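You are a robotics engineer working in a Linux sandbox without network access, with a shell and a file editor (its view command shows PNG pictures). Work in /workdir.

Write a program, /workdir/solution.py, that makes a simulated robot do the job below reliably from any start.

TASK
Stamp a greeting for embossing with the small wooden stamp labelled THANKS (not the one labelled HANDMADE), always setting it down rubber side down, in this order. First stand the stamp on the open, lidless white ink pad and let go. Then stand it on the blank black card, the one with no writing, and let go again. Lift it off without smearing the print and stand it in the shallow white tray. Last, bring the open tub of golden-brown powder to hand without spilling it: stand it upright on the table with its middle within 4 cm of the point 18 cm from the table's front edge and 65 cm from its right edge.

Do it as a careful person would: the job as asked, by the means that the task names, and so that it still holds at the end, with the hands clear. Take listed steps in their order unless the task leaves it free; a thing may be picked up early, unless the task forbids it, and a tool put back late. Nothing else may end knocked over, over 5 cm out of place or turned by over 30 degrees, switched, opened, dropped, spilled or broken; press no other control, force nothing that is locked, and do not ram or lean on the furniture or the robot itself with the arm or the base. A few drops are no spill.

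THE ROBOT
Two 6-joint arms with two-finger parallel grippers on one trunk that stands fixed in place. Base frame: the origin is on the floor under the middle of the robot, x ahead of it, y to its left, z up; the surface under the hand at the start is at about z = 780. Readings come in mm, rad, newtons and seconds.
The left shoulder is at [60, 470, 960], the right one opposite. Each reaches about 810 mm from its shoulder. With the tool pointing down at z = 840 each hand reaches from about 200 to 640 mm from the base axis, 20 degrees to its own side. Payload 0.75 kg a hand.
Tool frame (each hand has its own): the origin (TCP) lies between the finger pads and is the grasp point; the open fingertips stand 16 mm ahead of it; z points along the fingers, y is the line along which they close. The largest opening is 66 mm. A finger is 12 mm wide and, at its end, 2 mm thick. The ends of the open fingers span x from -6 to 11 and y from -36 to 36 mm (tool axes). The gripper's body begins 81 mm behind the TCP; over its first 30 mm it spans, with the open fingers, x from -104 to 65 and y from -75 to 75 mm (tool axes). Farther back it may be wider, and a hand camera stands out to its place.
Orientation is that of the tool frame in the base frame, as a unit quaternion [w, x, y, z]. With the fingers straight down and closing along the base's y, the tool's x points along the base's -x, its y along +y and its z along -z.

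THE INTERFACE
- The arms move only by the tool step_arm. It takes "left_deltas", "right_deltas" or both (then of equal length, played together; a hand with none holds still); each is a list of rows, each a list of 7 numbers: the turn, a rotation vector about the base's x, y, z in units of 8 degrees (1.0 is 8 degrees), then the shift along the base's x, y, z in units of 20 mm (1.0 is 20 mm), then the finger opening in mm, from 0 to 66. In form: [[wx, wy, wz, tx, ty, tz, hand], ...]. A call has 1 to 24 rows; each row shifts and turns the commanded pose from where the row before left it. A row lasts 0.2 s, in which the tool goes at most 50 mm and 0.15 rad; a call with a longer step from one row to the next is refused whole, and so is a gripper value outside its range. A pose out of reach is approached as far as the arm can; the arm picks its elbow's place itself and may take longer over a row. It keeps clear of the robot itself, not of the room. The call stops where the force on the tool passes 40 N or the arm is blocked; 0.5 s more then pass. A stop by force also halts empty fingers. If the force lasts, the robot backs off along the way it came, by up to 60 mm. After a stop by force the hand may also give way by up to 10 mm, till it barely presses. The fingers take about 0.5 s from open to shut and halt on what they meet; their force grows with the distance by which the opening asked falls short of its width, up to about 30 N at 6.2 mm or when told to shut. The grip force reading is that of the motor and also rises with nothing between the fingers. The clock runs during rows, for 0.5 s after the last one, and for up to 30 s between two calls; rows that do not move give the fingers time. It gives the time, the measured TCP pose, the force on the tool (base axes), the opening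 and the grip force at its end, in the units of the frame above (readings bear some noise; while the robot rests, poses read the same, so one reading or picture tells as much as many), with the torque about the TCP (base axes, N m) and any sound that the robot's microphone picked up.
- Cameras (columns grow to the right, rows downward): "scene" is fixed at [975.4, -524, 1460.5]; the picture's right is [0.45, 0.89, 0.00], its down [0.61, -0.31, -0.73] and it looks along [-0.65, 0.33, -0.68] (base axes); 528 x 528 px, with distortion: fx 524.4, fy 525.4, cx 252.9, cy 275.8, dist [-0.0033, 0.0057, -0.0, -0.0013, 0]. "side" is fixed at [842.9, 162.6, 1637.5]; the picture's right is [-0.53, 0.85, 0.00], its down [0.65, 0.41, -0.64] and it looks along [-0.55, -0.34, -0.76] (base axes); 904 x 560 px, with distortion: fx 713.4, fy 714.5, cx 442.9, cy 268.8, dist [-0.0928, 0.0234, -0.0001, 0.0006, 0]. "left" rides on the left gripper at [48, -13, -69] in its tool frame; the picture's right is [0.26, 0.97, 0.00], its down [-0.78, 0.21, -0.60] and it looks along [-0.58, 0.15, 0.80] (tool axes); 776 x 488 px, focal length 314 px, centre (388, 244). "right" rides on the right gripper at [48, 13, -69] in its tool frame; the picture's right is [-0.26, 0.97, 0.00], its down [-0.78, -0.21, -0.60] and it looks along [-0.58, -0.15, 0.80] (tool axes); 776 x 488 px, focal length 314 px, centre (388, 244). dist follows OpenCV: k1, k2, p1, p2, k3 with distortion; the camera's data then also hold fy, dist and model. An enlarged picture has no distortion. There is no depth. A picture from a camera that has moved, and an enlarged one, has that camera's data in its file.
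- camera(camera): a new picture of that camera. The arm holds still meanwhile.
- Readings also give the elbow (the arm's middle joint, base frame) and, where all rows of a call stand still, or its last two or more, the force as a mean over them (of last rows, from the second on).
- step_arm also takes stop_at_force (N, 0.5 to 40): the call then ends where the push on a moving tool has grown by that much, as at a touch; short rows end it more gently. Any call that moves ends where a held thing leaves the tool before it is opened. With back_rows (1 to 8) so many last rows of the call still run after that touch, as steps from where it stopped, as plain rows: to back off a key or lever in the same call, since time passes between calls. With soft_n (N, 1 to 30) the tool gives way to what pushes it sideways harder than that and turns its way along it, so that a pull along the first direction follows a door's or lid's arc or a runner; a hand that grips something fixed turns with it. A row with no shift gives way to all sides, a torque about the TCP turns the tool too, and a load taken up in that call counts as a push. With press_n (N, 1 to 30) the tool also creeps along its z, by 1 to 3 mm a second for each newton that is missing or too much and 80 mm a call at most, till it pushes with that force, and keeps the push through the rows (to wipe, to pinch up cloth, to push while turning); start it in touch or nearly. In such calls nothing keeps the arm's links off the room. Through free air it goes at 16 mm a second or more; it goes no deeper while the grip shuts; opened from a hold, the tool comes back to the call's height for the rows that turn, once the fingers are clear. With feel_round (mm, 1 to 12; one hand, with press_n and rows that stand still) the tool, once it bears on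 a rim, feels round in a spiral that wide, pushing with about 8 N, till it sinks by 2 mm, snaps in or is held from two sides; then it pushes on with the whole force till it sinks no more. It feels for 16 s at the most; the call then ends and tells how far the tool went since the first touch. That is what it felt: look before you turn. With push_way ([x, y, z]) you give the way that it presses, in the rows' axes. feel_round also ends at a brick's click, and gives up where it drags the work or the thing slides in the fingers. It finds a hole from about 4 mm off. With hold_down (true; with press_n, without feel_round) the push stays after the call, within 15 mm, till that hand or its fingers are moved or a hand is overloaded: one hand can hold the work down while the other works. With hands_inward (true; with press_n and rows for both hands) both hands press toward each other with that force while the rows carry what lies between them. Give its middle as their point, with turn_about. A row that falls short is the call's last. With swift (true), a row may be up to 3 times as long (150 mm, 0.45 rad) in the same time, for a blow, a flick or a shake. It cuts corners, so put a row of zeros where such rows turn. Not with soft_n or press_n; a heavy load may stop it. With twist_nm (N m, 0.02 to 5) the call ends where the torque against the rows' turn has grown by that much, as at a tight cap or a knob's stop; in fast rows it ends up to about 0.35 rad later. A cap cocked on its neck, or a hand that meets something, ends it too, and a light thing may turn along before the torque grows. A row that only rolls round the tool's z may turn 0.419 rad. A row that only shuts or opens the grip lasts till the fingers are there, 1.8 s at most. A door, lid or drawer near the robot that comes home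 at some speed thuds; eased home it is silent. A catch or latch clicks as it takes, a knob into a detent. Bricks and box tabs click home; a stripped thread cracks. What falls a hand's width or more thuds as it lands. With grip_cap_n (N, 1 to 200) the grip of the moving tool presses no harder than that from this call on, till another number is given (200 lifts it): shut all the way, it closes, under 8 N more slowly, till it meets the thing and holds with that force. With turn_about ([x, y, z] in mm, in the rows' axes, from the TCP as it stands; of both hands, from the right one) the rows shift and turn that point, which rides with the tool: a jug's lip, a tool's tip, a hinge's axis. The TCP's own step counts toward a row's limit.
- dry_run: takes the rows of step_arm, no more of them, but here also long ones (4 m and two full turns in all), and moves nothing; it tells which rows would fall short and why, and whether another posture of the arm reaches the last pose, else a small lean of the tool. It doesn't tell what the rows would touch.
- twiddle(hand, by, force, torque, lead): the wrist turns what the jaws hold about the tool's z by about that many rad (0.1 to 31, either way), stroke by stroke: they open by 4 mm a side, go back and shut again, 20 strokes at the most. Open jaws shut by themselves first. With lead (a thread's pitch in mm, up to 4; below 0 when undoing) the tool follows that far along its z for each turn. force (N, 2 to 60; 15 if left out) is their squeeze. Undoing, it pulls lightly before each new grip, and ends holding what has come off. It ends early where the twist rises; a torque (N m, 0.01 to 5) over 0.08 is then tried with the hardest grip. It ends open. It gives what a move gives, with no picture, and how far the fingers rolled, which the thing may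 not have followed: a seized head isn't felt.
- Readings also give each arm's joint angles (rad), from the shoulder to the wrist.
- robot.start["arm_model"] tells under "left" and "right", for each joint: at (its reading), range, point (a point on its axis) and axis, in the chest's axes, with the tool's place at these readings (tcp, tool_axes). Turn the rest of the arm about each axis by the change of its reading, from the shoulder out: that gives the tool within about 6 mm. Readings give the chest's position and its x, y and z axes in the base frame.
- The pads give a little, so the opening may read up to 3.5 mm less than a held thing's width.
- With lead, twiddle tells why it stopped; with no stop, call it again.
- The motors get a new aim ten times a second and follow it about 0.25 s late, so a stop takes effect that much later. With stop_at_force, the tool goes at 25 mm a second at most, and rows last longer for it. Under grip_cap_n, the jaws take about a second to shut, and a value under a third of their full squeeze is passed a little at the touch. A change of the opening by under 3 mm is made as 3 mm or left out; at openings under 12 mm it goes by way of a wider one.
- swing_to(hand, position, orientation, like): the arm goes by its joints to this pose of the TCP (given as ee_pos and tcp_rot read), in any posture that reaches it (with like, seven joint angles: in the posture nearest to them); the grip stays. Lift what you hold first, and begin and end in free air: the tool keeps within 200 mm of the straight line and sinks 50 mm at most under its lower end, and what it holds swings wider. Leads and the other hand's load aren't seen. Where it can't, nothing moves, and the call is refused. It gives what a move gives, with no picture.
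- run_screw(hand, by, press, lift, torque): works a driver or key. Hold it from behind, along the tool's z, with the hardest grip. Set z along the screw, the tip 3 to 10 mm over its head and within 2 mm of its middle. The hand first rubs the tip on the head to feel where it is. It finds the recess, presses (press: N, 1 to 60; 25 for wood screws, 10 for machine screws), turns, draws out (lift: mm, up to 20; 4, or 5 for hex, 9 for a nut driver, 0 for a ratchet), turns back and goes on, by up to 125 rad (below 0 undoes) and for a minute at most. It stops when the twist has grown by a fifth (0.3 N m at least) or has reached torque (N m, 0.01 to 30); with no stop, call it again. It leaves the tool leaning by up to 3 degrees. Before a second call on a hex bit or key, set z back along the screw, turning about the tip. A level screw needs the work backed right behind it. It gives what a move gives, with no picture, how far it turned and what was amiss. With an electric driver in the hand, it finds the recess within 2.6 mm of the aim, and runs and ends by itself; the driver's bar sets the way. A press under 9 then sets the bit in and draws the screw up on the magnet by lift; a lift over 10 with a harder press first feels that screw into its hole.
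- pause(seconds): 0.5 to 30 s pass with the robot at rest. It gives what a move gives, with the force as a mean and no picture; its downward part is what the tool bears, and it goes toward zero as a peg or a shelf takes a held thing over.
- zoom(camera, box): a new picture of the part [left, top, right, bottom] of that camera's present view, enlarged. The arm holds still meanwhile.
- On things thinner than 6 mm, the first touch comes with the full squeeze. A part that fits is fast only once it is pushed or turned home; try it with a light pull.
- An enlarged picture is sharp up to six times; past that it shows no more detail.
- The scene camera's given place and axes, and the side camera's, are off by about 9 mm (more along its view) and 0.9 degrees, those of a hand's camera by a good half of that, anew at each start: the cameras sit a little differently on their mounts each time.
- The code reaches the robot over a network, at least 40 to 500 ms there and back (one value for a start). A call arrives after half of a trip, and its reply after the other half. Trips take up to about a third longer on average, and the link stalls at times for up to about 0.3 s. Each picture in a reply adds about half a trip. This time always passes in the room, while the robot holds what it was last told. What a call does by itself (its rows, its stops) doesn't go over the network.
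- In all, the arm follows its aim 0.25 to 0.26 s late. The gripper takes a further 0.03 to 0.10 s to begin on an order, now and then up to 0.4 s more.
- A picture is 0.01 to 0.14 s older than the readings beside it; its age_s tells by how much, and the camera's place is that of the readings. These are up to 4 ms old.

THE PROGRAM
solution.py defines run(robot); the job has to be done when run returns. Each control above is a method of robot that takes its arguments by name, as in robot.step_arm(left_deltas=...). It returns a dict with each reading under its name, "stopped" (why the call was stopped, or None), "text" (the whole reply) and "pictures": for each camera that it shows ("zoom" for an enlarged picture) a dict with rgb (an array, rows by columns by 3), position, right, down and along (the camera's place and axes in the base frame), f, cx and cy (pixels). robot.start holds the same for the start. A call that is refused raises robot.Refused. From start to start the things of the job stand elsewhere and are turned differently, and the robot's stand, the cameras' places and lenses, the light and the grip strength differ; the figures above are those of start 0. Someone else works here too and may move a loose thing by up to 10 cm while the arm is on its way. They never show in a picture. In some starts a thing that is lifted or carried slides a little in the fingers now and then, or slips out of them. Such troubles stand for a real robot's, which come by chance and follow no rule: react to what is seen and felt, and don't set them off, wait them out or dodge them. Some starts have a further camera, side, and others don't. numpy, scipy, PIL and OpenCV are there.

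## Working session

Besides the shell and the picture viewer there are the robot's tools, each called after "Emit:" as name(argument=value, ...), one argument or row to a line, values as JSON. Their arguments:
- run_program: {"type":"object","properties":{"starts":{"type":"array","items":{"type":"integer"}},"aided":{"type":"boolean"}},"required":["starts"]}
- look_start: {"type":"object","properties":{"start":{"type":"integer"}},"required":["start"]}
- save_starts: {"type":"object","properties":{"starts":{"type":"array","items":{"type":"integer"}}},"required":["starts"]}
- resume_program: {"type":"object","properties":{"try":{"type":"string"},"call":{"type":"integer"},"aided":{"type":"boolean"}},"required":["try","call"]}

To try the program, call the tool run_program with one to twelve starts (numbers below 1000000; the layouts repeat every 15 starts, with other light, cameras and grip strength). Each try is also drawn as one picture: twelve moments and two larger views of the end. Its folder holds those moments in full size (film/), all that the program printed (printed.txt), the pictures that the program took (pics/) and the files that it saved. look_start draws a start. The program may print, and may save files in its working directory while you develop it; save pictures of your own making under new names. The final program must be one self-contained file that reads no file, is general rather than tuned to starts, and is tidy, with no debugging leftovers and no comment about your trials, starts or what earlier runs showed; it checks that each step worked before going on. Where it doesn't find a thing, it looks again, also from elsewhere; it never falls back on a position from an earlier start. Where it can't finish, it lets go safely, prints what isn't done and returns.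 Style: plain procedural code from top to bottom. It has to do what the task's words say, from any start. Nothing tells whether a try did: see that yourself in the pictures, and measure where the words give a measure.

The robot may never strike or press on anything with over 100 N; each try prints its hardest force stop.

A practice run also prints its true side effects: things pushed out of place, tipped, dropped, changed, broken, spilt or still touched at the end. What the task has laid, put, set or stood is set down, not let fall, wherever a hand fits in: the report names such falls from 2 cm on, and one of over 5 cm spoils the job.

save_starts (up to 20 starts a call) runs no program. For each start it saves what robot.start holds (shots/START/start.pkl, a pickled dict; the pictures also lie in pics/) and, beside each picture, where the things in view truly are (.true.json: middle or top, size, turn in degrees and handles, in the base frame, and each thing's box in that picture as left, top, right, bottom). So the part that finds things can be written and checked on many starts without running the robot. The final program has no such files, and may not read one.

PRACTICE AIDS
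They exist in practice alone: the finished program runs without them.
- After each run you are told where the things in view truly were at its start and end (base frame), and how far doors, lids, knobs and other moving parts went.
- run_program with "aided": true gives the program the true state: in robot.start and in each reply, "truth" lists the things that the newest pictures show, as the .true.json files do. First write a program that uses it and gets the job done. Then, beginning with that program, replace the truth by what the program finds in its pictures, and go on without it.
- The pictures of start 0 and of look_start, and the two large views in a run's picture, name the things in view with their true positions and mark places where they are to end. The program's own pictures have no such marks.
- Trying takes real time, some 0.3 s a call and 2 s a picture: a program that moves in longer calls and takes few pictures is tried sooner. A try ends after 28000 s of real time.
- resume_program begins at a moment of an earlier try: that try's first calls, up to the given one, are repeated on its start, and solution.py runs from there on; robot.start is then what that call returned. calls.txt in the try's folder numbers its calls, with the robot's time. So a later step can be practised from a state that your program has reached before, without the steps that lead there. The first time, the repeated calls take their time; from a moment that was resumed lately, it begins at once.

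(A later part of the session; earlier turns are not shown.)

```bash
cd /workdir; ls; ls dev src; cat dev/build.sh; wc -l src/*.py; cat src/a_head.py src/b_geom.py
```

```text
dev
m2.py
mont.py
pics
runs
shots
solution.py
src
src_v1
src_v2
src_v3
start0
summ.py
dev:
ba0.py
ba1.py
base.py
build.sh
cal.py
cardlog.py
col.py
cov.py
det.py
det2.py
e1.py
e2.py
e3.py
ease.py
ev.py
fing.py
fitm.py
hull.py
lag.py
lib.py
lift.py
lift2.py
lift3.py
meas.py
meas2.py
mont.py
mos.py
mos2.py
padv.py
plan.py
pow.py
q1.py
r1.py
r2.py
rep.py
show.py
showlog.py
t1.py
t2.py
t3.py
tr.py
tubv.py
var.py
var2.py
wrap.py
x_card.py
x_moved.py
x_topple.py

src:
a_head.py
b_geom.py
c_cam.py
d_see.py
e_act.py
#!/bin/bash
# dev build: sources with debug lines + wrapper
cd /workdir; cat src/*.py "$@" dev/wrap.py > solution.py; python3 -m pyflakes solution.py 2>/dev/null; python3 -c "import ast;ast.parse(open('/workdir/solution.py').read())"; wc -l solution.py
   84 src/a_head.py
  301 src/b_geom.py
  208 src/c_cam.py
  243 src/d_see.py
  526 src/e_act.py
 1362 total
"""Ink the THANKS stamp, print the black card, lay the stamp in the tray, fetch the powder.

The hand cameras first survey the table. Those pictures also calibrate the arms:
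the fingertips fix each camera on its hand, and the wood grain, matched from
picture to picture, gives the offsets of the joints. Every grasp and every
setting down is then aimed from close by and checked afterwards.

Lengths are in mm and angles in rad. A pose is a pair (position, rotation matrix).
"""
from types import SimpleNamespace

import cv2
import numpy as np
from scipy.ndimage import map_coordinates
from scipy.optimize import least_squares, minimize

DEG = np.pi / 180
UP = np.array([0.0, 0.0, 1.0])
TABLE_Z = 780.0
WORK_MIDDLE, WORK_SPAN = (500.0, -100.0), (340.0, 560.0)
GOAL_FROM_FRONT, GOAL_FROM_RIGHT, GOAL_RADIUS = 180.0, 650.0, 40.0

# The gripper: its full opening and that for the tub's wall, and the middle of the fingers' end edge in tool axes.
WIDE_OPEN, PINCH_OPENING = 66.0, 28.0
TIP = np.array([3.7, 0.0, 14.9])
# Outline edges of a finger (end, back, front); y counts outward from half the opening.
FINGER_EDGES = np.array([[[7.12, -0.24, 14.9], [0.36, -0.24, 14.9]],
                         [[-1.83, -0.06, 12.9], [-9.78, 2.05, -10.1]],
                         [[9.03, 2.62, 12.9], [13.13, 11.11, -7.1]]])
FINGER_HULL = np.array([[10, -1.5, 16.5], [-3, -1.5, 16.5], [10, 3, 16.5], [-3, 3, 16.5],
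                        [17, 1, -22], [-16, 1, -22], [17, 19, -22], [-16, 19, -22],
                        [29, 4, -60], [-30, 4, -60], [29, 38, -60], [-30, 38, -60]], float)
# Outer corners of the hand's camera and body.
HAND_CORNERS = np.array([[70, -35, -54], [70, 35, -54], [60, -35, -92], [60, 35, -92], [70, 0, -54],
                         [-104, -40, -81], [-104, 40, -81], [-104, 0, -81], [0, -75, -81], [0, 75, -81]], float)

# The arms: dead travel of each joint's friction, its least step, and how far the wrist may be sent.
SHOULDER, ELBOW = 1, 2
JOINT_PLAY = np.array([7.0, 26.0, 13.0, 8.0, 8.0, 6.0]) / 1000
JOINT_STEP = np.array([0.8, 1.0, 1.5, 2.5, 2.5, 3.0]) / 1000
MAX_REACH = 582.0
PARK = {"left": (330.0, 420.0, 1020.0), "right": (330.0, -480.0, 1020.0)}
# Viewpoints of the survey: x, y, z, heading and outward tilt (degrees).
SURVEY = {"right": [(320, -480, 1030, -10, -27), (390, -640, 1030, -45, -10), (340, -800, 1000, -70, -15),
                    (400, -600, 910, -70, 0), (400, -430, 890, 30, 10), (540, -400, 1020, 10, 5),
                    (520, -230, 1000, 20, 10), (370, -160, 1010, 15, -20), (310, -230, 1010, 5, -27),
                    (400, -130, 1000, 70, 0), (380, -100, 900, 50, 20), (400, -230, 890, -20, 0)],
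          "left": [(320, 330, 1030, 0, -27), (440, 250, 1020, -10, -10), (310, 90, 990, -20, -22),
                   (400, 100, 1000, -80, 0), (390, -30, 910, -55, 25), (340, 40, 900, -20, 5),
                   (420, 200, 900, -60, 0)]}
# Where to aim the camera about a thing's last place, one after the other.
SEARCH_SHIFTS = [(0, 0), (-80, 0), (80, 0), (0, -110), (0, 110), (-90, -110), (-90, 110), (100, -110), (100, 110), (170, 0)]
# The planning cost of a place from which the stamp cannot be taken on.
DEAD_END = 25.0

# The things. Each has its own axes: x along its length, z up, the origin in the middle of its top.
STAMP_SIZE, STAMP_HEIGHT = (50.0, 28.0), 26.0
TUB_RIM, TUB_CORNER, TUB_HEIGHT = (100.0, 67.0), 12.0, 42.0
# For each thing: outline, height of its top and of the face to stand the stamp on, and the size of that face.
THINGS = {"stamp": SimpleNamespace(size=STAMP_SIZE, top=STAMP_HEIGHT),
          "pad": SimpleNamespace(size=(98.0, 68.0), top=15.0, floor=15.0, room=(77.0, 47.0)),
          "card": SimpleNamespace(size=(82.0, 66.0), top=0.4, floor=0.4, room=(82.0, 66.0)),
          "tray": SimpleNamespace(size=(189.0, 140.0), top=21.0, floor=3.0, room=(135.0, 88.0)),
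          "tub": SimpleNamespace(size=(110.0, 126.0), top=TUB_HEIGHT)}
OBSTACLES = ("pad", "tray", "tub")
# How they look from above: a height, and zones (colour, least share of it, outline, hole) that must all fit.
LOOKS = {"pad": (11.0, [("blank", 0.6, (70, 41), None), ("white", 0.5, (94, 64), (70, 41)),
                        ("cool", 0.1, (94, 64), (80, 50)), ("not white", 0.5, (122, 92), (102, 72))]),
         "card": (0.0, [("black", 0.5, (79, 63), None), ("not black", 0.5, (103, 87), (85, 69))]),
         "tray": (19.0, [("white", 0.5, (183, 134), None), ("white", 0.5, (183, 134), (160, 110)),
                         ("not white", 0.5, (215, 166), (193, 144))]),
         "tub": (30.0, [("powder", 0.4, (88, 55), None), ("not powder", 0.5, (124, 90), (98, 65)),
                        ("red", 0.05, (50, 122), (60, 90))])}
# The outlines of the letters T, H, A (with its hole), N, K and S on the label, as x, y in tenths of a mm.
LETTERS = [[-116, 46, -158, 46, -158, 29, -146, 29, -146, -46, -127, -46, -127, 29, -116, 29],
           [-110, 46, -110, -46, -91, -46, -91, -5, -82, -5, -82, -46, -62, -46, -62, 46, -82, 46, -82, 13,
            -91, 13, -91, 46],
           [-47, 46, -56, -46, -38, -46, -37, -31, -26, -31, -24, -46, -6, -46, -15, 46],
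           [-31, 30, -27, -16, -35, -16],
           [1, 46, 1, -46, 20, -46, 20, -3, 29, -46, 48, -46, 48, 46, 30, 46, 29, 6, 21, 46],
           [57, 46, 57, -46, 76, -46, 76, -4, 87, -46, 106, -46, 93, 3, 104, 46, 85, 46, 76, 12, 76, 46],
           [128, 48, 118, 45, 112, 40, 108, 33, 108, 21, 113, 7, 134, -14, 136, -27, 132, -30, 127, -28,
            126, -12, 108, -12, 108, -27, 115, -42, 124, -46, 136, -47, 145, -44, 150, -39, 154, -27,
            154, -13, 149, -1, 129, 19, 126, 27, 128, 31, 133, 31, 135, 20, 153, 20, 152, 35, 147, 43, 138, 47]]

# ---------------------------------------------------------------- geometry

def turn(vector):
    return cv2.Rodrigues(np.asarray(vector, float))[0]


def turn_vector(rotation):
    angle = np.arccos(np.clip((np.trace(rotation) - 1) / 2, -1, 1))
    skew = (rotation - rotation.T)[[2, 0, 1], [1, 2, 0]] / 2
    return skew / max(np.sinc(angle / np.pi), 1e-9)


def about_z(angle):
    c, s = np.cos(angle), np.sin(angle)
    return np.array([[c, -s, 0], [s, c, 0], [0, 0, 1.0]])


def about_y(angle):
    c, s = np.cos(angle), np.sin(angle)
    return np.array([[c, 0, s], [0, 1.0, 0], [-s, 0, c]])


def about_x(angle):
    c, s = np.cos(angle), np.sin(angle)
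    return np.array([[1.0, 0, 0], [0, c, -s], [0, s, c]])


def wrap(angle, period=2 * np.pi):
    return (angle + period / 2) % period - period / 2


def compose(a, b):
    return a[0] + a[1] @ b[0], a[1] @ b[1]


def inverse(pose):
    return -pose[1].T @ pose[0], pose[1].T


def placed(pose, points):
    return pose[0] + points @ pose[1].T


def raised(pose, height):
    return pose[0] + height * UP, pose[1]


def backed(pose, distance):
    return pose[0] - distance * pose[1][:, 2], pose[1]


def hand_rotation(heading, tilt=0.0):
    """Fingers down, closing across the heading, their tips swung out along it by tilt."""
    return about_z(heading) @ about_y(np.pi - tilt)


def heading_of(rotation):
    return np.arctan2(-rotation[0, 1], rotation[1, 1])


def lean_of(rotation):
    return np.arccos(np.clip(rotation[2, 2], -1, 1))


def box_points(size, z_range):
    return np.array([[x * size[0] / 2, y * size[1] / 2, z] for x in (-1, 1) for y in (-1, 1) for z in z_range])


def outline_distance(x, y, size, corner=0.0):
    """Signed distance from a rounded rectangle about the origin; below zero inside."""
    dx, dy = np.abs(x) - size[0] / 2 + corner, np.abs(y) - size[1] / 2 + corner
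    return np.hypot(np.maximum(dx, 0), np.maximum(dy, 0)) + np.minimum(np.maximum(dx, dy), 0) - corner


def ramp(value, zero_at, one_at):
    return np.clip((value - zero_at) / (one_at - zero_at), 0, 1)


# ---------------------------------------------------------------- the arms

def forward(arm, q):
    upper = about_z(q[0]) @ about_y(q[1])
    fore = upper @ about_y(q[2])
    tool = fore @ about_z(q[3]) @ about_y(q[4]) @ about_z(q[5])
    return arm.shoulder + np.c_[upper[:, 2], fore[:, 2], tool[:, 2]] @ arm.links, tool


def joints(arm, pose):
    """Waist, shoulder, elbow and the three wrist angles for a pose, with the elbow up."""
    upper, fore, hand = arm.links
    wrist = pose[0] - hand * pose[1][:, 2] - arm.shoulder
    bend = np.arccos(np.clip((wrist @ wrist - upper ** 2 - fore ** 2) / (2 * upper * fore), -1, 1))
    waist = np.arctan2(wrist[1], wrist[0])
    lean = np.arctan2(np.hypot(*wrist[:2]), wrist[2]) - np.arctan2(fore * np.sin(bend), upper + fore * np.cos(bend))
    rest = (about_z(waist) @ about_y(lean + bend)).T @ pose[1]
    return np.array([waist, lean, bend, np.arctan2(rest[1, 2], rest[0, 2]), lean_of(rest),
                     np.arctan2(rest[2, 1], -rest[2, 0])])


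def true_pose(arm, q):
    position, rotation = forward(arm, q + arm.offsets[:6])
    return position + arm.offsets[6:], rotation


def joints_for(arm, pose):
    return joints(arm, (pose[0] - arm.offsets[6:], pose[1])) - arm.offsets[:6]


def read_pose(reply, side):
    w, *axis = reply[side + "_tcp_rot"]
    length = np.linalg.norm(axis)
    return np.array(reply[side + "_ee_pos"], float), turn(np.array(axis) / length * 2 * np.arctan2(length, w))


def camera_pose(picture):
    u, _, v = np.linalg.svd(np.c_[picture["right"], picture["down"], picture["along"]])
    return np.array(picture["position"], float), u @ v


def finger_hulls(opening):
    return [(FINGER_HULL + [0, opening / 2, 0]) * [1, sign, 1] for sign in (-1, 1)]


def new_arm(robot, side):
    start, model = robot.start, robot.start["arm_model"][side]
    chain = np.array([model["point"][1], model["point"][3], model["point"][5], model["tcp"]])
    pose = read_pose(start, side)
    mount = compose(inverse(pose), camera_pose(start["pictures"][side]))
    arm = SimpleNamespace(robot=robot, side=side, shoulder=chain[0] + start["chest position"],
                          links=np.linalg.norm(np.diff(chain, axis=0), axis=1), offsets=np.zeros(9),
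                          given_mount=mount, mount=mount, wood=None, load=None, grip=WIDE_OPEN,
                          width=start[side + "_gripper_width"], shoulder_reading=start[side + "_joint angles"][SHOULDER],
                          lag=np.array([-JOINT_PLAY, JOINT_PLAY]) / 2)
    arm.q = joints(arm, pose)
    arm.aim = arm.q.copy()
    return arm


def hand_pose(arm):
    return true_pose(arm, arm.q)


def strain(arm, pose):
    """How awkward a pose is for the arm; infinite where it should not be sent."""
    wrist = pose[0] - arm.links[2] * pose[1][:, 2] - arm.shoulder - arm.offsets[6:]
    reach = np.linalg.norm(wrist)
    q = np.abs(joints_for(arm, pose))
    heading = abs(heading_of(pose[1]))
    if not 230 < reach < MAX_REACH or q[3] > 1.5 or not 0.3 < q[4] < 2.05 or q[5] > 2.7 or heading > 125 * DEG:
        return np.inf
    return 3 * ramp(reach, 545, MAX_REACH) ** 2 + 2 * ramp(q[4], 0.6, 0.3) + 2 * ramp(heading, 80 * DEG, 125 * DEG)


def send(arm, aims, **options):
    """Play the joint aims, one row each where a row is long enough. False if the robot stopped."""
    rows, last = [], forward(arm, arm.aim)
    for aim in aims:
        pose = forward(arm, aim)
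        shift, spin = pose[0] - last[0], turn_vector(pose[1] @ last[1].T)
        parts = int(max(np.linalg.norm(shift) / 48, np.linalg.norm(spin) / 0.145)) + 1
        rows += [[*(spin / parts / (8 * DEG)).tolist(), *(shift / parts / 20).tolist(), float(arm.grip)]] * parts
        last = pose
    for first in range(0, len(rows), 24):
        reply = arm.robot.step_arm(**{arm.side + "_deltas": rows[first:first + 24]}, **options)
        arm.q, arm.shoulder_reading = joints(arm, read_pose(reply, arm.side)), reply[arm.side + "_joint angles"][SHOULDER]
        arm.width = reply[arm.side + "_gripper_width"]
        if reply["stopped"]:
            arm.aim = arm.q - arm.lag.mean(axis=0)
            return False
    arm.aim = aims[-1]
    return True


def follow(arm, path, learn=True):
    """Lead the joints along a path, each aimed ahead by the lag that its friction causes."""
    aims, aim, anchor, way = [], arm.aim, arm.q, np.zeros(6)
    for q in path:
        moving = np.abs(q - anchor) > JOINT_STEP
        way = np.where(moving, np.sign(q - anchor), way)
        anchor = np.where(moving, q, anchor)
        aim = np.where(way == 0, aim, q - np.where(way > 0, *arm.lag))
        aims.append(aim)
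    if not send(arm, aims + [aim] * 2):
        return False
    if learn:
        arm.lag += 0.7 * np.clip(arm.q - path[-1], -0.015, 0.015) * (way != 0) * np.where([way > 0, way < 0], 1, 0.5)
        play = np.clip(arm.lag[1] - arm.lag[0], 0.5 * JOINT_PLAY, 1.6 * JOINT_PLAY)
        arm.lag = np.where(way < 0, [arm.lag[1] - play, arm.lag[1]], [arm.lag[0], arm.lag[0] + play])
    return True


def between(arm, start, end, share):
    """A pose on the way: the wrist goes straight as seen from above and the hand turns past 'ahead'."""
    swing = heading_of(end[1]) - heading_of(start[1])
    rest = turn_vector(about_z(-swing) @ end[1] @ start[1].T)
    rotation = about_z(share * swing) @ turn(share * rest) @ start[1]
    bulge = arm.links[2] * (rotation[:, 2] - (1 - share) * start[1][:, 2] - share * end[1][:, 2])
    return (1 - share) * start[0] + share * end[0] + bulge * [1, 1, 0], rotation


def gap(start, end):
    """Distance and angle between two poses."""
    swing = heading_of(end[1]) - heading_of(start[1])
    rest = turn_vector(about_z(-swing) @ end[1] @ start[1].T)
    return np.linalg.norm(end[0] - start[0]), np.hypot(swing, np.linalg.norm(rest))


def glide(arm, pose, pace=30.0):
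    """One move to a pose, at pace mm a row. False if the robot stopped."""
    start = hand_pose(arm)
    distance, angle = gap(start, pose)
    count = int(max(distance, angle * 270) / pace) + 1
    return follow(arm, [joints_for(arm, between(arm, start, pose, (k + 1) / count)) for k in range(count)])


def settle(arm, pose, within=2.0, pace=10.0, tries=5):
    """Go to a pose and correct until the hand is there. False if it stays clearly off."""
    for attempt in range(tries):
        distance, angle = gap(hand_pose(arm), pose)
        if distance < within and angle < within * DEG:
            return True
        if (attempt > 2 and distance > within + 8) or not glide(arm, pose, pace):
            return False
    return gap(hand_pose(arm), pose)[0] < within + 2


def dip(arm, joint, drop):
    """The turn of one joint that lowers the hand by so much; the other joints then cannot lead it astray."""
    nudge = np.eye(6)[joint] / 1000
    return nudge * drop / (forward(arm, arm.q)[0][2] - forward(arm, arm.q + nudge)[0][2])


def swung(arm, pose, height):
    """A pose moved up along the arc on which the shoulder alone lifts the hand."""
    outward = (pose[0] - arm.shoulder) * [1, 1, 0]
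    return pose[0] + height * (UP + outward * (arm.shoulder[2] - pose[0][2]) / (outward @ outward)), pose[1]


def nod(arm, z):
    """Send the hand to a height by the shoulder alone. False if the robot stopped."""
    drop = hand_pose(arm)[0][2] - z
    count = int(abs(drop) / 3) + 1
    return follow(arm, [arm.q + dip(arm, SHOULDER, drop * (k + 1) / count) for k in range(count)], learn=False)


def relax(arm):
    """Aim the joints where they are, so that the hand pushes on nothing."""
    send(arm, [arm.q - arm.lag.mean(axis=0)])


def poise(arm, z):
    """Take up the shoulder's dead travel till the hand begins to rise and is above a height: it then cannot sink."""
    start = arm.shoulder_reading
    aim = arm.q - np.where(np.arange(6) == SHOULDER, arm.lag[1], arm.lag.mean(axis=0)) + dip(arm, SHOULDER, 5)
    for _ in range(24):
        aim = aim + dip(arm, SHOULDER, -2)
        if not send(arm, [aim]) or (arm.shoulder_reading < start - 0.003 and hand_pose(arm)[0][2] > z):
            break
    dbg('slack', _)  #D


def set_grip(arm, opening, **options):
    arm.grip = opening
    send(arm, [arm.aim], **options)


def travel(arm, pose):
    """Take the hand to a pose, well above all things while it goes sideways. False if it keeps being stopped."""
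    over = TABLE_Z + 100
    for _ in range(3):
        here = hand_pose(arm)
        distance, angle = gap((here[0] * [1, 1, 0], here[1]), (pose[0] * [1, 1, 0], pose[1]))
        stops = [pose]
        if distance > 25 or angle > 15 * DEG:
            stops = ([raised(here, over - here[0][2])] * int(here[0][2] < over - 10)
                     + [raised(pose, over - pose[0][2])] * int(pose[0][2] < over - 10) + stops)
        if all(glide(arm, stop) for stop in stops):
            return True
    return False


def park(arm):
    pose = np.array(PARK[arm.side]), hand_rotation(0)
    if gap(hand_pose(arm), pose)[0] > 40:
        travel(arm, pose)


def viewpoint(arm, point):
    """The easiest pose from which the hand's camera has a point in clear view, and its cost."""
    distance, slant = (220, 20 * DEG) if arm.load is None else (175, 9 * DEG)
    sight = about_y(-slant) @ [0, -arm.mount[0][1] / 120, 1]
    bearing, now = np.arctan2(*(point - arm.shoulder)[1::-1]), heading_of(hand_pose(arm)[1])
    best = np.inf, None
    for heading in bearing + np.arange(-40, 41, 20) * DEG:
        for tilt in np.arange(-30, 41, 10) * DEG:
            rotation = hand_rotation(heading, tilt)
            pose = point - rotation @ (arm.mount[0] + distance * sight), rotation
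            cost = strain(arm, pose) + 4 * (tilt + 5 * DEG) ** 2 + 0.3 * abs(heading - now)
            best = min(best, (cost, pose), key=lambda option: option[0])
    return best
```

```bash
cd /workdir; cat src/c_cam.py src/d_see.py
```

```text
# ---------------------------------------------------------------- pictures and calibration

def snap(arm):
    """A view from the hand's camera."""
    picture = arm.robot.camera(camera=arm.side)["pictures"][arm.side]
    lens = np.array([[picture["f"], 0, picture["cx"] - 0.5], [0, picture["f"], picture["cy"] - 0.5], [0, 0, 1]])
    arm.q = joints(arm, compose(camera_pose(picture), inverse(arm.given_mount)))
    return SimpleNamespace(arm=arm, rgb=np.asarray(picture["rgb"], np.uint8), lens=lens, q=arm.q,
                           width=arm.width, load=arm.load)


def eye(view):
    return compose(true_pose(view.arm, view.q), view.arm.mount)


def project(lens, camera, points):
    local = (points - camera[0]) @ camera[1]
    return (local / np.maximum(local[..., 2:], 1.0)) @ lens[:2].T


def onto_level(lens, camera, pixels, z):
    rays = np.c_[pixels, np.ones(len(pixels))] @ np.linalg.inv(lens).T @ camera[1].T
    return camera[0] + rays * ((z - camera[0][2]) / np.minimum(rays[:, 2:], -1e-3))


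def free_part(view):
    """1 where a picture shows the room, 0 where the fingers or the stamp are in the way."""
    free = np.ones(view.rgb.shape[:2], np.float32)
    hulls = finger_hulls(view.width)
    if view.load is not None:
        hulls.append(placed(view.load, box_points(np.add(STAMP_SIZE, 4), (-STAMP_HEIGHT - 1, 1))))
    for hull in hulls:
        corners = project(view.lens, view.arm.mount, hull).clip(-20000, 20000)
        cv2.fillConvexPoly(free, cv2.convexHull(corners.round().astype(np.int32)), 0)
    return free


def flatten(view, image, corner, step, shape, slant=3.0):
    """An image of the view laid flat at the corner's height (columns along x, rows along y), and where it holds."""
    position, rotation = eye(view)
    warp = view.lens @ rotation.T @ np.c_[[step, 0, 0], [0, step, 0], corner - position]
    flags = cv2.INTER_LINEAR | cv2.WARP_INVERSE_MAP
    flat = cv2.warpPerspective(image, warp, shape[::-1], flags=flags)
    seen = cv2.warpPerspective(free_part(view), warp, shape[::-1], flags=flags) > 0.99
    rows, columns = np.ogrid[:shape[0], :shape[1]]
    away = np.hypot(corner[0] + columns * step - position[0], corner[1] + rows * step - position[1])
    ahead = warp[2, 0] * columns + warp[2, 1] * rows + warp[2, 2] > 0
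    return flat, seen & ahead & (away < slant * (position[2] - corner[2]))


def wood_colour(views):
    """The colour that most of the table shows in these views."""
    samples = []
    for view in views:
        flat, seen = flatten(view, view.rgb, np.array([300.0, -900.0, TABLE_Z]), 6.0, (240, 34), slant=1.5)
        samples.append(flat[seen].astype(float))
    samples = np.concatenate(samples)
    samples = samples[samples[:, 0] > 1.1 * samples[:, 2] + 3]
    return np.median(samples[samples[:, 0] > 0.6 * np.percentile(samples[:, 0], 80)], axis=0)


def tones(view):
    """Lightness, warmth and redness as against the table's wood (on a log scale), and overexposure."""
    smooth = cv2.GaussianBlur(view.rgb.astype(np.float32), (0, 0), 1.0)
    red, green, blue = cv2.split(np.log((smooth + 8) / (view.arm.wood + 8).astype(np.float32)))
    return np.dstack([green, red - blue, red - green, ramp(smooth[..., 0], 244, 252)])


def calibrate_mount(arm, views):
    """Fix the camera on its hand from the outline of the fingers. False if they are not made out."""
    backdrop = np.sort([view.rgb[..., 0] for view in views], axis=0)[-2].astype(float)
    lens = views[0].lens
    edges = np.array([(FINGER_EDGES + [0, views[0].width / 2, 0]) * [1, sign, 1] for sign in (-1, 1)])

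    def mount(x):
        return arm.given_mount[0] + x[:3], turn(x[3:]) @ arm.given_mount[1]

    def outline(x):
        ends = project(lens, mount(x), edges)
        normals = (ends[:, :, 1] - ends[:, :, 0])[..., ::-1] * [1, -1]
        outward = np.sum(normals * (ends.mean(axis=2) - ends.mean(axis=(1, 2))[:, None]), axis=2, keepdims=True)
        normals *= np.sign(outward) / np.linalg.norm(normals, axis=2, keepdims=True)
        shares = np.linspace(0, 1, 12)[:, None]
        points = ends[:, :, :1] * (1 - shares) + ends[:, :, 1:] * shares
        return points.reshape(-1, 2), np.repeat(normals.reshape(-1, 2), 12, axis=0)

    def misfit(x, found, good):
        points, normals = outline(x)
        return np.r_[np.sum((found - points) * normals, axis=1)[good], x[:3] / 50, x[3:] / (1.0 * DEG)]

    x = np.zeros(6)
    for span in (55, 35, 20, 10, 5, 4):
        points, normals = outline(x)
        steps = np.arange(span, -span, -0.25)
        line = points[:, None] + steps[:, None] * normals[:, None]
        values = map_coordinates(backdrop, [line[..., 1], line[..., 0]], order=1, mode="nearest")
        light, dark = np.median(values[:, :6], axis=1), np.percentile(values, 15, axis=1)
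        first = np.argmax(values < (light + dark)[:, None] / 2, axis=1)
        good = (first > 0) & (light > 1.6 * dark + 10)
        before, after = np.take_along_axis(values, np.c_[first - 1, first], axis=1).T
        depth = steps[first] + 0.25 * ((light + dark) / 2 - after) / np.maximum(before - after, 1e-3)
        found = points + depth[:, None] * normals
        x = least_squares(misfit, x, args=(found, good), loss="soft_l1", f_scale=span / 8, x_scale="jac").x
    if np.sum(np.abs(misfit(x, found, good)[:-6]) < 1.0) < 50:
        return False
    arm.mount = mount(x)
    return True


def grain_features(view):
    """Distinct spots of the table's wood: their pixels, rough places and descriptors."""
    position = eye(view)[0]
    step = np.clip((position[2] - TABLE_Z) / 300, 0.8, 1.1)
    corner, shape = np.array([170.0, position[1] - 380, TABLE_Z]), (int(760 / step), int(480 / step))
    flat, seen = flatten(view, tones(view), corner, step, shape, slant=1.7)
    light, warm = flat[..., 0], flat[..., 1]
    weight = (seen & (light > -0.6) & (np.abs(cv2.GaussianBlur(warm, (0, 0), 3)) < 0.13)).astype(np.float32)
    mean = cv2.GaussianBlur(light * weight, (0, 0), 7) / (cv2.GaussianBlur(weight, (0, 0), 7) + 1e-6)
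    grain = (light - mean) * weight
    grain /= np.sqrt(cv2.GaussianBlur(grain ** 2, (0, 0), 10) + 0.008 ** 2)
    grey = np.clip(128 + 45 * grain, 0, 255).astype(np.uint8)
    sift = cv2.SIFT_create(nfeatures=2500, contrastThreshold=0.01, edgeThreshold=20)
    spots = sift.detect(grey, cv2.erode(weight, np.ones((9, 9))).astype(np.uint8))
    spots = [cv2.KeyPoint(*spot.pt, spot.size, 0, 0, spot.octave) for spot in {s.pt: s for s in spots}.values()]
    if len(spots) < 30:
        return None
    spots, descriptors = sift.compute(grey, spots)
    places = corner + np.c_[[spot.pt for spot in spots], np.zeros(len(spots))] * step
    return project(view.lens, eye(view), places), places[:, :2].astype(np.float32), descriptors


def match_grain(a, b, radius):
    """The pixels of spots that two views share, or None."""
    unlike = (a[2] ** 2).sum(axis=1)[:, None] + (b[2] ** 2).sum(axis=1) - 2 * a[2] @ b[2].T
    apart = np.maximum(np.abs(a[1][:, :1] - b[1][:, 0]), np.abs(a[1][:, 1:] - b[1][:, 1]))
    unlike[apart > radius] = np.inf
    best, second = np.partition(unlike, 1, axis=1)[:, :2].T
    mine = np.flatnonzero((best < 0.6 * second) & np.isfinite(second))
    theirs = unlike[mine].argmin(axis=1)
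    if len(mine) < 12:
        return None
    agree = cv2.findHomography(a[1][mine], b[1][theirs], cv2.RANSAC, 2.0)[1]
    if agree is None or agree.sum() < 12:
        return None
    keep = np.flatnonzero(agree)
    keep = keep[::len(keep) // 60 + 1]
    return a[0][mine[keep]], b[0][theirs[keep]]


def calibrate_joints(arms, views, radius):
    """Fit the joints' offsets so that all views agree on the table top; gives the mismatch that is left."""
    features = [grain_features(view) for view in views]
    pairs = []
    for i, a in enumerate(features):
        for j, b in enumerate(features[:i]):
            if a and b and np.linalg.norm(a[1].mean(axis=0) - b[1].mean(axis=0)) < 380:
                shared = match_grain(a, b, radius)
                pairs += [(i, j, *shared)] if shared else []
    if any(sum(views[i].arm is arm for i, *_ in pairs) < 3 for arm in arms):
        return np.inf
    spread = np.tile([0.7 * DEG, 0.7 * DEG, 0.7 * DEG, 3 * DEG, 3 * DEG, 3 * DEG, 4, 4, 4], len(arms))

    def mismatch(x):
        for arm, offsets in zip(arms, (x * spread).reshape(len(arms), -1)):
            arm.offsets = offsets
        cameras = [eye(view) for view in views]
        return np.concatenate([(onto_level(views[i].lens, cameras[i], mine, TABLE_Z)
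                                - onto_level(views[j].lens, cameras[j], theirs, TABLE_Z))[:, :2].ravel()
                               for i, j, mine, theirs in pairs])

    x = np.concatenate([arm.offsets for arm in arms]) / spread
    for scale in (8.0, 2.0, 0.7):
        x = least_squares(lambda x: np.r_[mismatch(x), np.repeat(x / 4, 30)], x, loss="cauchy", f_scale=scale,
                          max_nfev=12).x
    return np.median(np.abs(mismatch(x)))


def use(arms, arm):
    """Get the other hand out of this one's way."""
    for other in arms:
        if other is not arm:
            park(other)


def survey(arms, round_number):
    """Views of the whole table from both hands; each round looks from slightly different places."""
    views = []
    for arm in arms:
        use(arms, arm)
        set_grip(arm, WIDE_OPEN)
        for x, y, z, heading, tilt in SURVEY[arm.side]:
            place = np.array([x, y, z]) + round_number * np.array([-15, -np.sign(y) * 15, -10])
            pose = place, hand_rotation((heading + 12 * round_number) * DEG, tilt * DEG)
            if strain(arm, pose) < np.inf and travel(arm, pose):
                views.append(snap(arm))
    return views


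def calibrate(arms, views):
    """Calibrate cameras and joints on the views of a survey. False if they do not come to agree."""
    for arm in arms:
        own = [view for view in views if view.arm is arm]
        if len(own) < 4 or not calibrate_mount(arm, own):
            return False
        arm.wood = wood_colour(own)
    calibrate_joints(arms, views, 70)
    return calibrate_joints(arms, views, 15) < 1.5


# ---------------------------------------------------------------- finding things

def colour_share(colour, tone):
    """How well these tones match a colour, from 0 to 1."""
    light, warm, red, burnt = cv2.split(tone)
    if colour.startswith("not "):
        return 1 - colour_share(colour[4:], tone)
    if colour == "black":
        return ramp(light, -0.8, -1.1) * ramp(red, 0.25, 0.1)
    if colour == "wood":
        return ramp(np.abs(warm - 0.03), 0.18, 0.12) * ramp(light, -0.55, -0.3)
    if colour == "table":
        return ramp(np.abs(warm), 0.14, 0.06) * ramp(light, -0.45, -0.15)
    if colour == "powder":
        return ramp(warm, 0.04, 0.11) * ramp(red, 0.3, 0.2) * ramp(light, -0.15, -0.3) * ramp(light, -1.3, -1.0)
    if colour == "red":
        return ramp(red, 0.2, 0.4)
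    white = ramp(warm, -0.09, -0.17) * ramp(light, -0.8, -0.55)
    if colour == "blank":
        return white * ramp(cv2.dilate(light, np.ones((5, 5))) - light, 0.25, 0.12)
    return white * (ramp(warm, -0.24, -0.29) * (1 - burnt) if colour == "cool" else 1)


def chart(views, colours, corner, step, shape):
    """Maps of colours as seen from above, merged over the views, and where they hold."""
    sums, weights = np.zeros((len(colours), *shape), np.float32), np.zeros(shape, np.float32)
    rows, columns = np.ogrid[:shape[0], :shape[1]]
    for view in views:
        flat, seen = flatten(view, tones(view), corner, step, shape, slant=2.0)
        x, y, z = corner - eye(view)[0]
        weight = seen * (z ** 2 / (z ** 2 + (x + step * columns) ** 2 + (y + step * rows) ** 2)) ** 3
        sums += [weight * colour_share(colour, flat) for colour in colours]
        weights += weight
    return sums / np.maximum(weights, 1e-6), (weights > 0).astype(np.float32)


def best_place(name, views, near, radius):
    """The place about a point that looks most like a thing: its pose, how well it fits and how much of it shows."""
    height, zones = LOOKS[name]
    step = 2.0
    half = int(np.hypot(*np.max([zone[2] for zone in zones], axis=0)) / 2 / step) + 1
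    inner = (np.broadcast_to(radius, 2) / step).astype(int)
    corner = np.r_[near[:2] - (inner + half) * step, TABLE_Z + height]
    maps, seen = chart(views, [zone[0] for zone in zones], corner, step, tuple(2 * (inner + half)[::-1] + 1))
    maps = [(shares - zone[1]) / (1 - zone[1]) * seen for shares, zone in zip(maps, zones)]
    y, x = np.mgrid[-half:half + 1, -half:half + 1] * step

    def stencils(angle):
        u, v = x * np.cos(angle) + y * np.sin(angle), y * np.cos(angle) - x * np.sin(angle)
        for _, _, outline, hole in zones:
            zone = ramp(outline_distance(u, v, outline, outline[1] / 10), 1, -1)
            zone *= ramp(outline_distance(u, v, hole, hole[1] / 10), -1, 1) if hole else 1
            yield (zone / zone.sum()).astype(np.float32)

    def score(layers, angle, window=np.s_[:, :]):
        parts = [cv2.matchTemplate(layer[window], stencil, cv2.TM_CCORR) for layer, stencil in zip(layers, stencils(angle))]
        return np.prod(np.maximum(parts, 1e-3), axis=0) ** (1 / len(parts))

    angles = np.arange(0, 180, 7.5) * DEG
    scores = np.array([score(maps, angle) for angle in angles])
    k, row, column = np.unravel_index(scores.argmax(), scores.shape)
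    row, column = max(row - 2, 0), max(column - 2, 0)
    window = np.s_[row:row + 2 * half + 5, column:column + 2 * half + 5]
    angles = angles[k] + np.arange(-6, 7) * DEG
    scores = np.array([score(maps, angle, window) for angle in angles])
    k, down, across = np.unravel_index(scores.argmax(), scores.shape)
    shown = score([seen] * len(zones), angles[k], window)[down, across]
    place = corner[:2] + (np.array([column + across, row + down]) + half) * step
    return (np.r_[place, TABLE_Z + THINGS[name].top], about_z(angles[k])), scores.max() / shown, shown


def find_goal(views):
    """Where the tub is to stand, measured from the table's front and right edges; None if they are not seen."""
    step, shape, corner = 2.0, (600, 400), np.array([0.0, -1300.0, TABLE_Z])
    (table,), seen = chart(views, ["table"], corner, step, shape)
    rows, columns = np.nonzero(seen)
    places, values = corner[:2] + np.c_[columns, rows] * step, table[rows, columns]

    def edge(chosen, angles):
        best = (0.0, None, None)
        for angle in angles:
            normal = np.array([np.cos(angle), np.sin(angle)])
            along = places[chosen] @ normal
            cells = ((along - along.min()) / step).astype(int)
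            counts = np.convolve(np.bincount(cells), np.ones(5), "valid")
            means = np.convolve(np.bincount(cells, values[chosen]), np.ones(5), "valid") / np.maximum(counts, 1)
            rise = (means[5:] - means[:-5]) * ramp(np.minimum(counts[5:], counts[:-5]), 100, 350)
            if rise.max() > best[0]:
                best = rise.max(), normal, along.min() + (rise.argmax() + 5) * step
        return best

    rise, ahead, front = edge((places[:, 1] > -950) & (places[:, 0] < 450), np.arange(-15, 15.1, 0.5) * DEG)
    if rise < 0.3:
        return None
    depth = places @ ahead - front
    square = np.arctan2(ahead[1], ahead[0]) + np.arange(88, 92.1, 0.5) * DEG
    rise, leftward, right = edge((depth > 20) & (depth < 260) & (places[:, 1] < -600), square)
    if rise < 0.3:
        return None
    return np.r_[np.linalg.solve([ahead, leftward], [front + GOAL_FROM_FRONT, right + GOAL_FROM_RIGHT]), TABLE_Z]


def label_image(step, blur):
    """The label's middle, 38 by 18 mm, ink as 1; columns along x, rows along y."""
    fine = np.zeros((180, 380), np.uint8)
    cv2.fillPoly(fine, [np.reshape(letter, (-1, 2)).astype(np.int32) * 2 + [379, 179] for letter in LETTERS], 255, shift=1)
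    fine = cv2.GaussianBlur(fine.astype(np.float32) / 255, (0, 0), 10 * blur)
    return cv2.resize(fine, (round(38 / step), round(18 / step)), interpolation=cv2.INTER_AREA)


def ink_image(view, pose, blur):
    """How much darker the picture is than its surroundings, smoothed over so many mm at the distance of a pose."""
    scale = view.lens[0, 0] / np.linalg.norm(pose[0] - eye(view)[0])
    green = cv2.GaussianBlur(view.rgb[..., 1], (0, 0), 0.5)
    paper = cv2.morphologyEx(green, cv2.MORPH_CLOSE, np.ones((2 * int(5 * scale) + 1,) * 2, np.uint8))
    ink = 1 - (view.rgb[..., 1] + np.float32(4)) / (cv2.GaussianBlur(paper, (0, 0), scale) + np.float32(4))
    return cv2.GaussianBlur(ink, (0, 0), max(blur * scale, 0.3))


def match_label(view, poses):
    """The best match with THANKS within 10 mm of any of these poses, in their planes: its likeness and pose."""
    camera, template, ink = eye(view), label_image(1.0, 0.7), ink_image(view, poses[0], 0.6)
    shape = np.array(template.shape[::-1]) + 20
    best = -1.0, poses[0]
    for pose in poses:
        position, rotation = compose(inverse(camera), pose)
        if -position @ rotation[:, 2] < 0.15 * np.linalg.norm(position):
            continue
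        warp = view.lens @ np.c_[rotation[:, :2], position - rotation[:, :2] @ (shape - 1) / 2]
        flat = cv2.warpPerspective(ink, warp, tuple(shape), flags=cv2.INTER_LINEAR | cv2.WARP_INVERSE_MAP)
        _, likeness, _, shift = cv2.minMaxLoc(cv2.matchTemplate(flat, template, cv2.TM_CCOEFF_NORMED))
        if likeness > best[0]:
            best = likeness, (placed(pose, np.array([shift[0] - 10, shift[1] - 10, 0])), pose[1])
    return best


def fit_label(view, pose):
    """The stamp's exact pose from its label, starting near it: the likeness with THANKS and the pose."""
    camera, x = eye(view), np.zeros(6)
    rows, columns = np.mgrid[:45, :95].reshape(2, -1)
    points = np.c_[columns - 47, rows - 22, 0 * rows] * 0.4

    def moved(x):
        return compose(pose, (x[:3], turn(x[3:] * DEG)))

    def standard(values):
        return (values - values.mean()) / (values.std() + 1e-6)

    def misfit(x, ink, template):
        pixels = project(view.lens, camera, placed(moved(x), points))
        values = map_coordinates(ink, pixels.T[::-1], float, order=1, mode="nearest")
        return np.r_[standard(values) - template, x * [0, 0, 0.3, 0.1, 0.1, 0]]

    for blur in (1.0, 0.35):
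        template = standard(label_image(0.4, blur).ravel())
        fit = least_squares(misfit, x, args=(ink_image(view, pose, blur), template), max_nfev=25)
        x = fit.x
    return 1 - np.mean(fit.fun[:-6] ** 2) / 2, moved(x)


def find_stamp(views, near, radius, fallen=False):
    """The label about a point that is most like THANKS, on an upright or a fallen stamp: its likeness and pose."""
    height, tips = STAMP_HEIGHT + 4, [np.eye(3)]
    if fallen:
        height, tips = 22, [about_x(a * DEG) for a in (-90, -40, 40, 90)] + [about_y(a * DEG) for a in (-25, 25)]
    rotations = [about_z(angle) @ tip for tip in tips for angle in np.arange(0, 360, 7.5) * DEG]
    reach = np.broadcast_to(radius, 2) + 30.0
    corner, best = np.r_[near[:2] - reach, TABLE_Z + height], (0.0, None)
    for view in views:
        flat, seen = flatten(view, tones(view), corner, 2.0, tuple(reach[::-1].astype(int)), slant=1.6)
        light = np.where(seen, flat[..., 0], 0)
        ink = cv2.morphologyEx(light, cv2.MORPH_BLACKHAT, np.ones((9, 9)))
        spots = cv2.GaussianBlur(np.minimum(ink, 0.8), (0, 0), 3)
        spots *= ramp(cv2.GaussianBlur(colour_share("wood", flat) * seen, (0, 0), 5), 0.2, 0.5)
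        rows, columns = np.nonzero((spots == cv2.dilate(spots, np.ones((9, 9)))) & (spots > 0.1))
        for k in np.argsort(-spots[rows, columns])[:8]:
            place = corner + [2 * columns[k], 2 * rows[k], 0]
            likeness, pose = match_label(view, [(place, rotation) for rotation in rotations])
            if likeness > 0.65:
                for flip in (0, np.pi):
                    best = max(best, fit_label(view, (pose[0], pose[1] @ about_z(flip))), key=lambda fit: fit[0])
    return best


def fit_rim(view, pose, heights=TABLE_Z + TUB_HEIGHT + np.arange(-4, 13)):
    """The tub's exact pose from the bright line of its rim, starting near it; None if the rim is not made out."""
    step, half, span = 0.5, 124, 32
    y, x = np.mgrid[-half:half + 1, -half:half + 1] * step
    lines = {}
    for angle in heading_of(pose[1]) + np.arange(-8, 8.1, 1) * DEG:
        u, v = x * np.cos(angle) + y * np.sin(angle), y * np.cos(angle) - x * np.sin(angle)
        line = ramp(np.abs(outline_distance(u, v, TUB_RIM, TUB_CORNER)), 1.0, 0.2).astype(np.float32)
        lines[angle] = line / line.sum()
    scale = view.lens[0, 0] / np.linalg.norm(pose[0] - eye(view)[0])
    light = np.log(cv2.GaussianBlur(view.rgb[..., 2].astype(np.float32), (0, 0), 0.35 * scale) + 25)
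    best = 0.12, None
    for z in heights:
        flat, seen = flatten(view, light, np.r_[pose[0][:2] - (half + span) * step, z], step, (2 * (half + span) + 1,) * 2)
        ridges = np.minimum(cv2.morphologyEx(flat, cv2.MORPH_TOPHAT, np.ones((7, 7))) / 0.15, 1)
        ridges = cv2.GaussianBlur((ridges - 0.4) * seen, (0, 0), 0.8)
        for angle, line in lines.items():
            _, share, _, shift = cv2.minMaxLoc(cv2.matchTemplate(ridges, line, cv2.TM_CCORR))
            if share > best[0]:
                best = share, (np.r_[pose[0][:2] + (np.array(shift) - span) * step, z], about_z(angle))
    dbg('rim', best[0], best[1] and best[1][0])  #D
    return best[1]


def levelled(pose):
    """A pose without its lean, if that is too small to be real."""
    return pose if lean_of(pose[1]) > 6 * DEG else (pose[0], about_z(np.arctan2(pose[1][1, 0], pose[1][0, 0])))


def read_stamp(view, pose):
    """The stamp's exact pose if the view shows it close to this one or a little lower, else None."""
    guesses = [(pose[0] - drop * UP, pose[1] @ about_z(angle * DEG)) for drop in (0, 3, 6, 10, 14) for angle in range(-21, 22, 7)]
    likeness, pose = fit_label(view, match_label(view, guesses)[1])
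    dbg('label', likeness, pose[0], heading_of(pose[1]) / DEG, lean_of(pose[1]) / DEG)  #D
    return pose if likeness > 0.8 else None


def find(name, views, near, radius):
    """A thing's pose if the views show it plainly about a point, else None."""
    if name == "stamp":
        for fallen in (False, True):
            likeness, pose = find_stamp(views, near, radius, fallen)
            dbg('find', name, fallen, likeness, pose and (pose[0], heading_of(pose[1]) / DEG, lean_of(pose[1]) / DEG))  #D
            if likeness > 0.92:
                return levelled(pose)
        return None
    pose, fit, shown = best_place(name, views, near, radius)
    dbg('find', name, fit, shown, pose[0], heading_of(pose[1]) / DEG)  #D
    return pose if fit > 0.68 and shown > 0.55 else None


def find_bare_places(views, goal):
    """Points in the front part of the table with nothing on it near them."""
    step, corner = 5.0, np.array([goal[0] - GOAL_FROM_FRONT, -550.0, TABLE_Z])
    (table,), _ = chart(views, ["table"], corner, step, (170, 60))
    rows, columns = np.nonzero(cv2.blur(table, (17, 17), borderType=cv2.BORDER_CONSTANT)[10::10, 10::10] > 0.75)
    return corner + np.c_[columns + 1, rows + 1, 0 * rows] * 10 * step
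```

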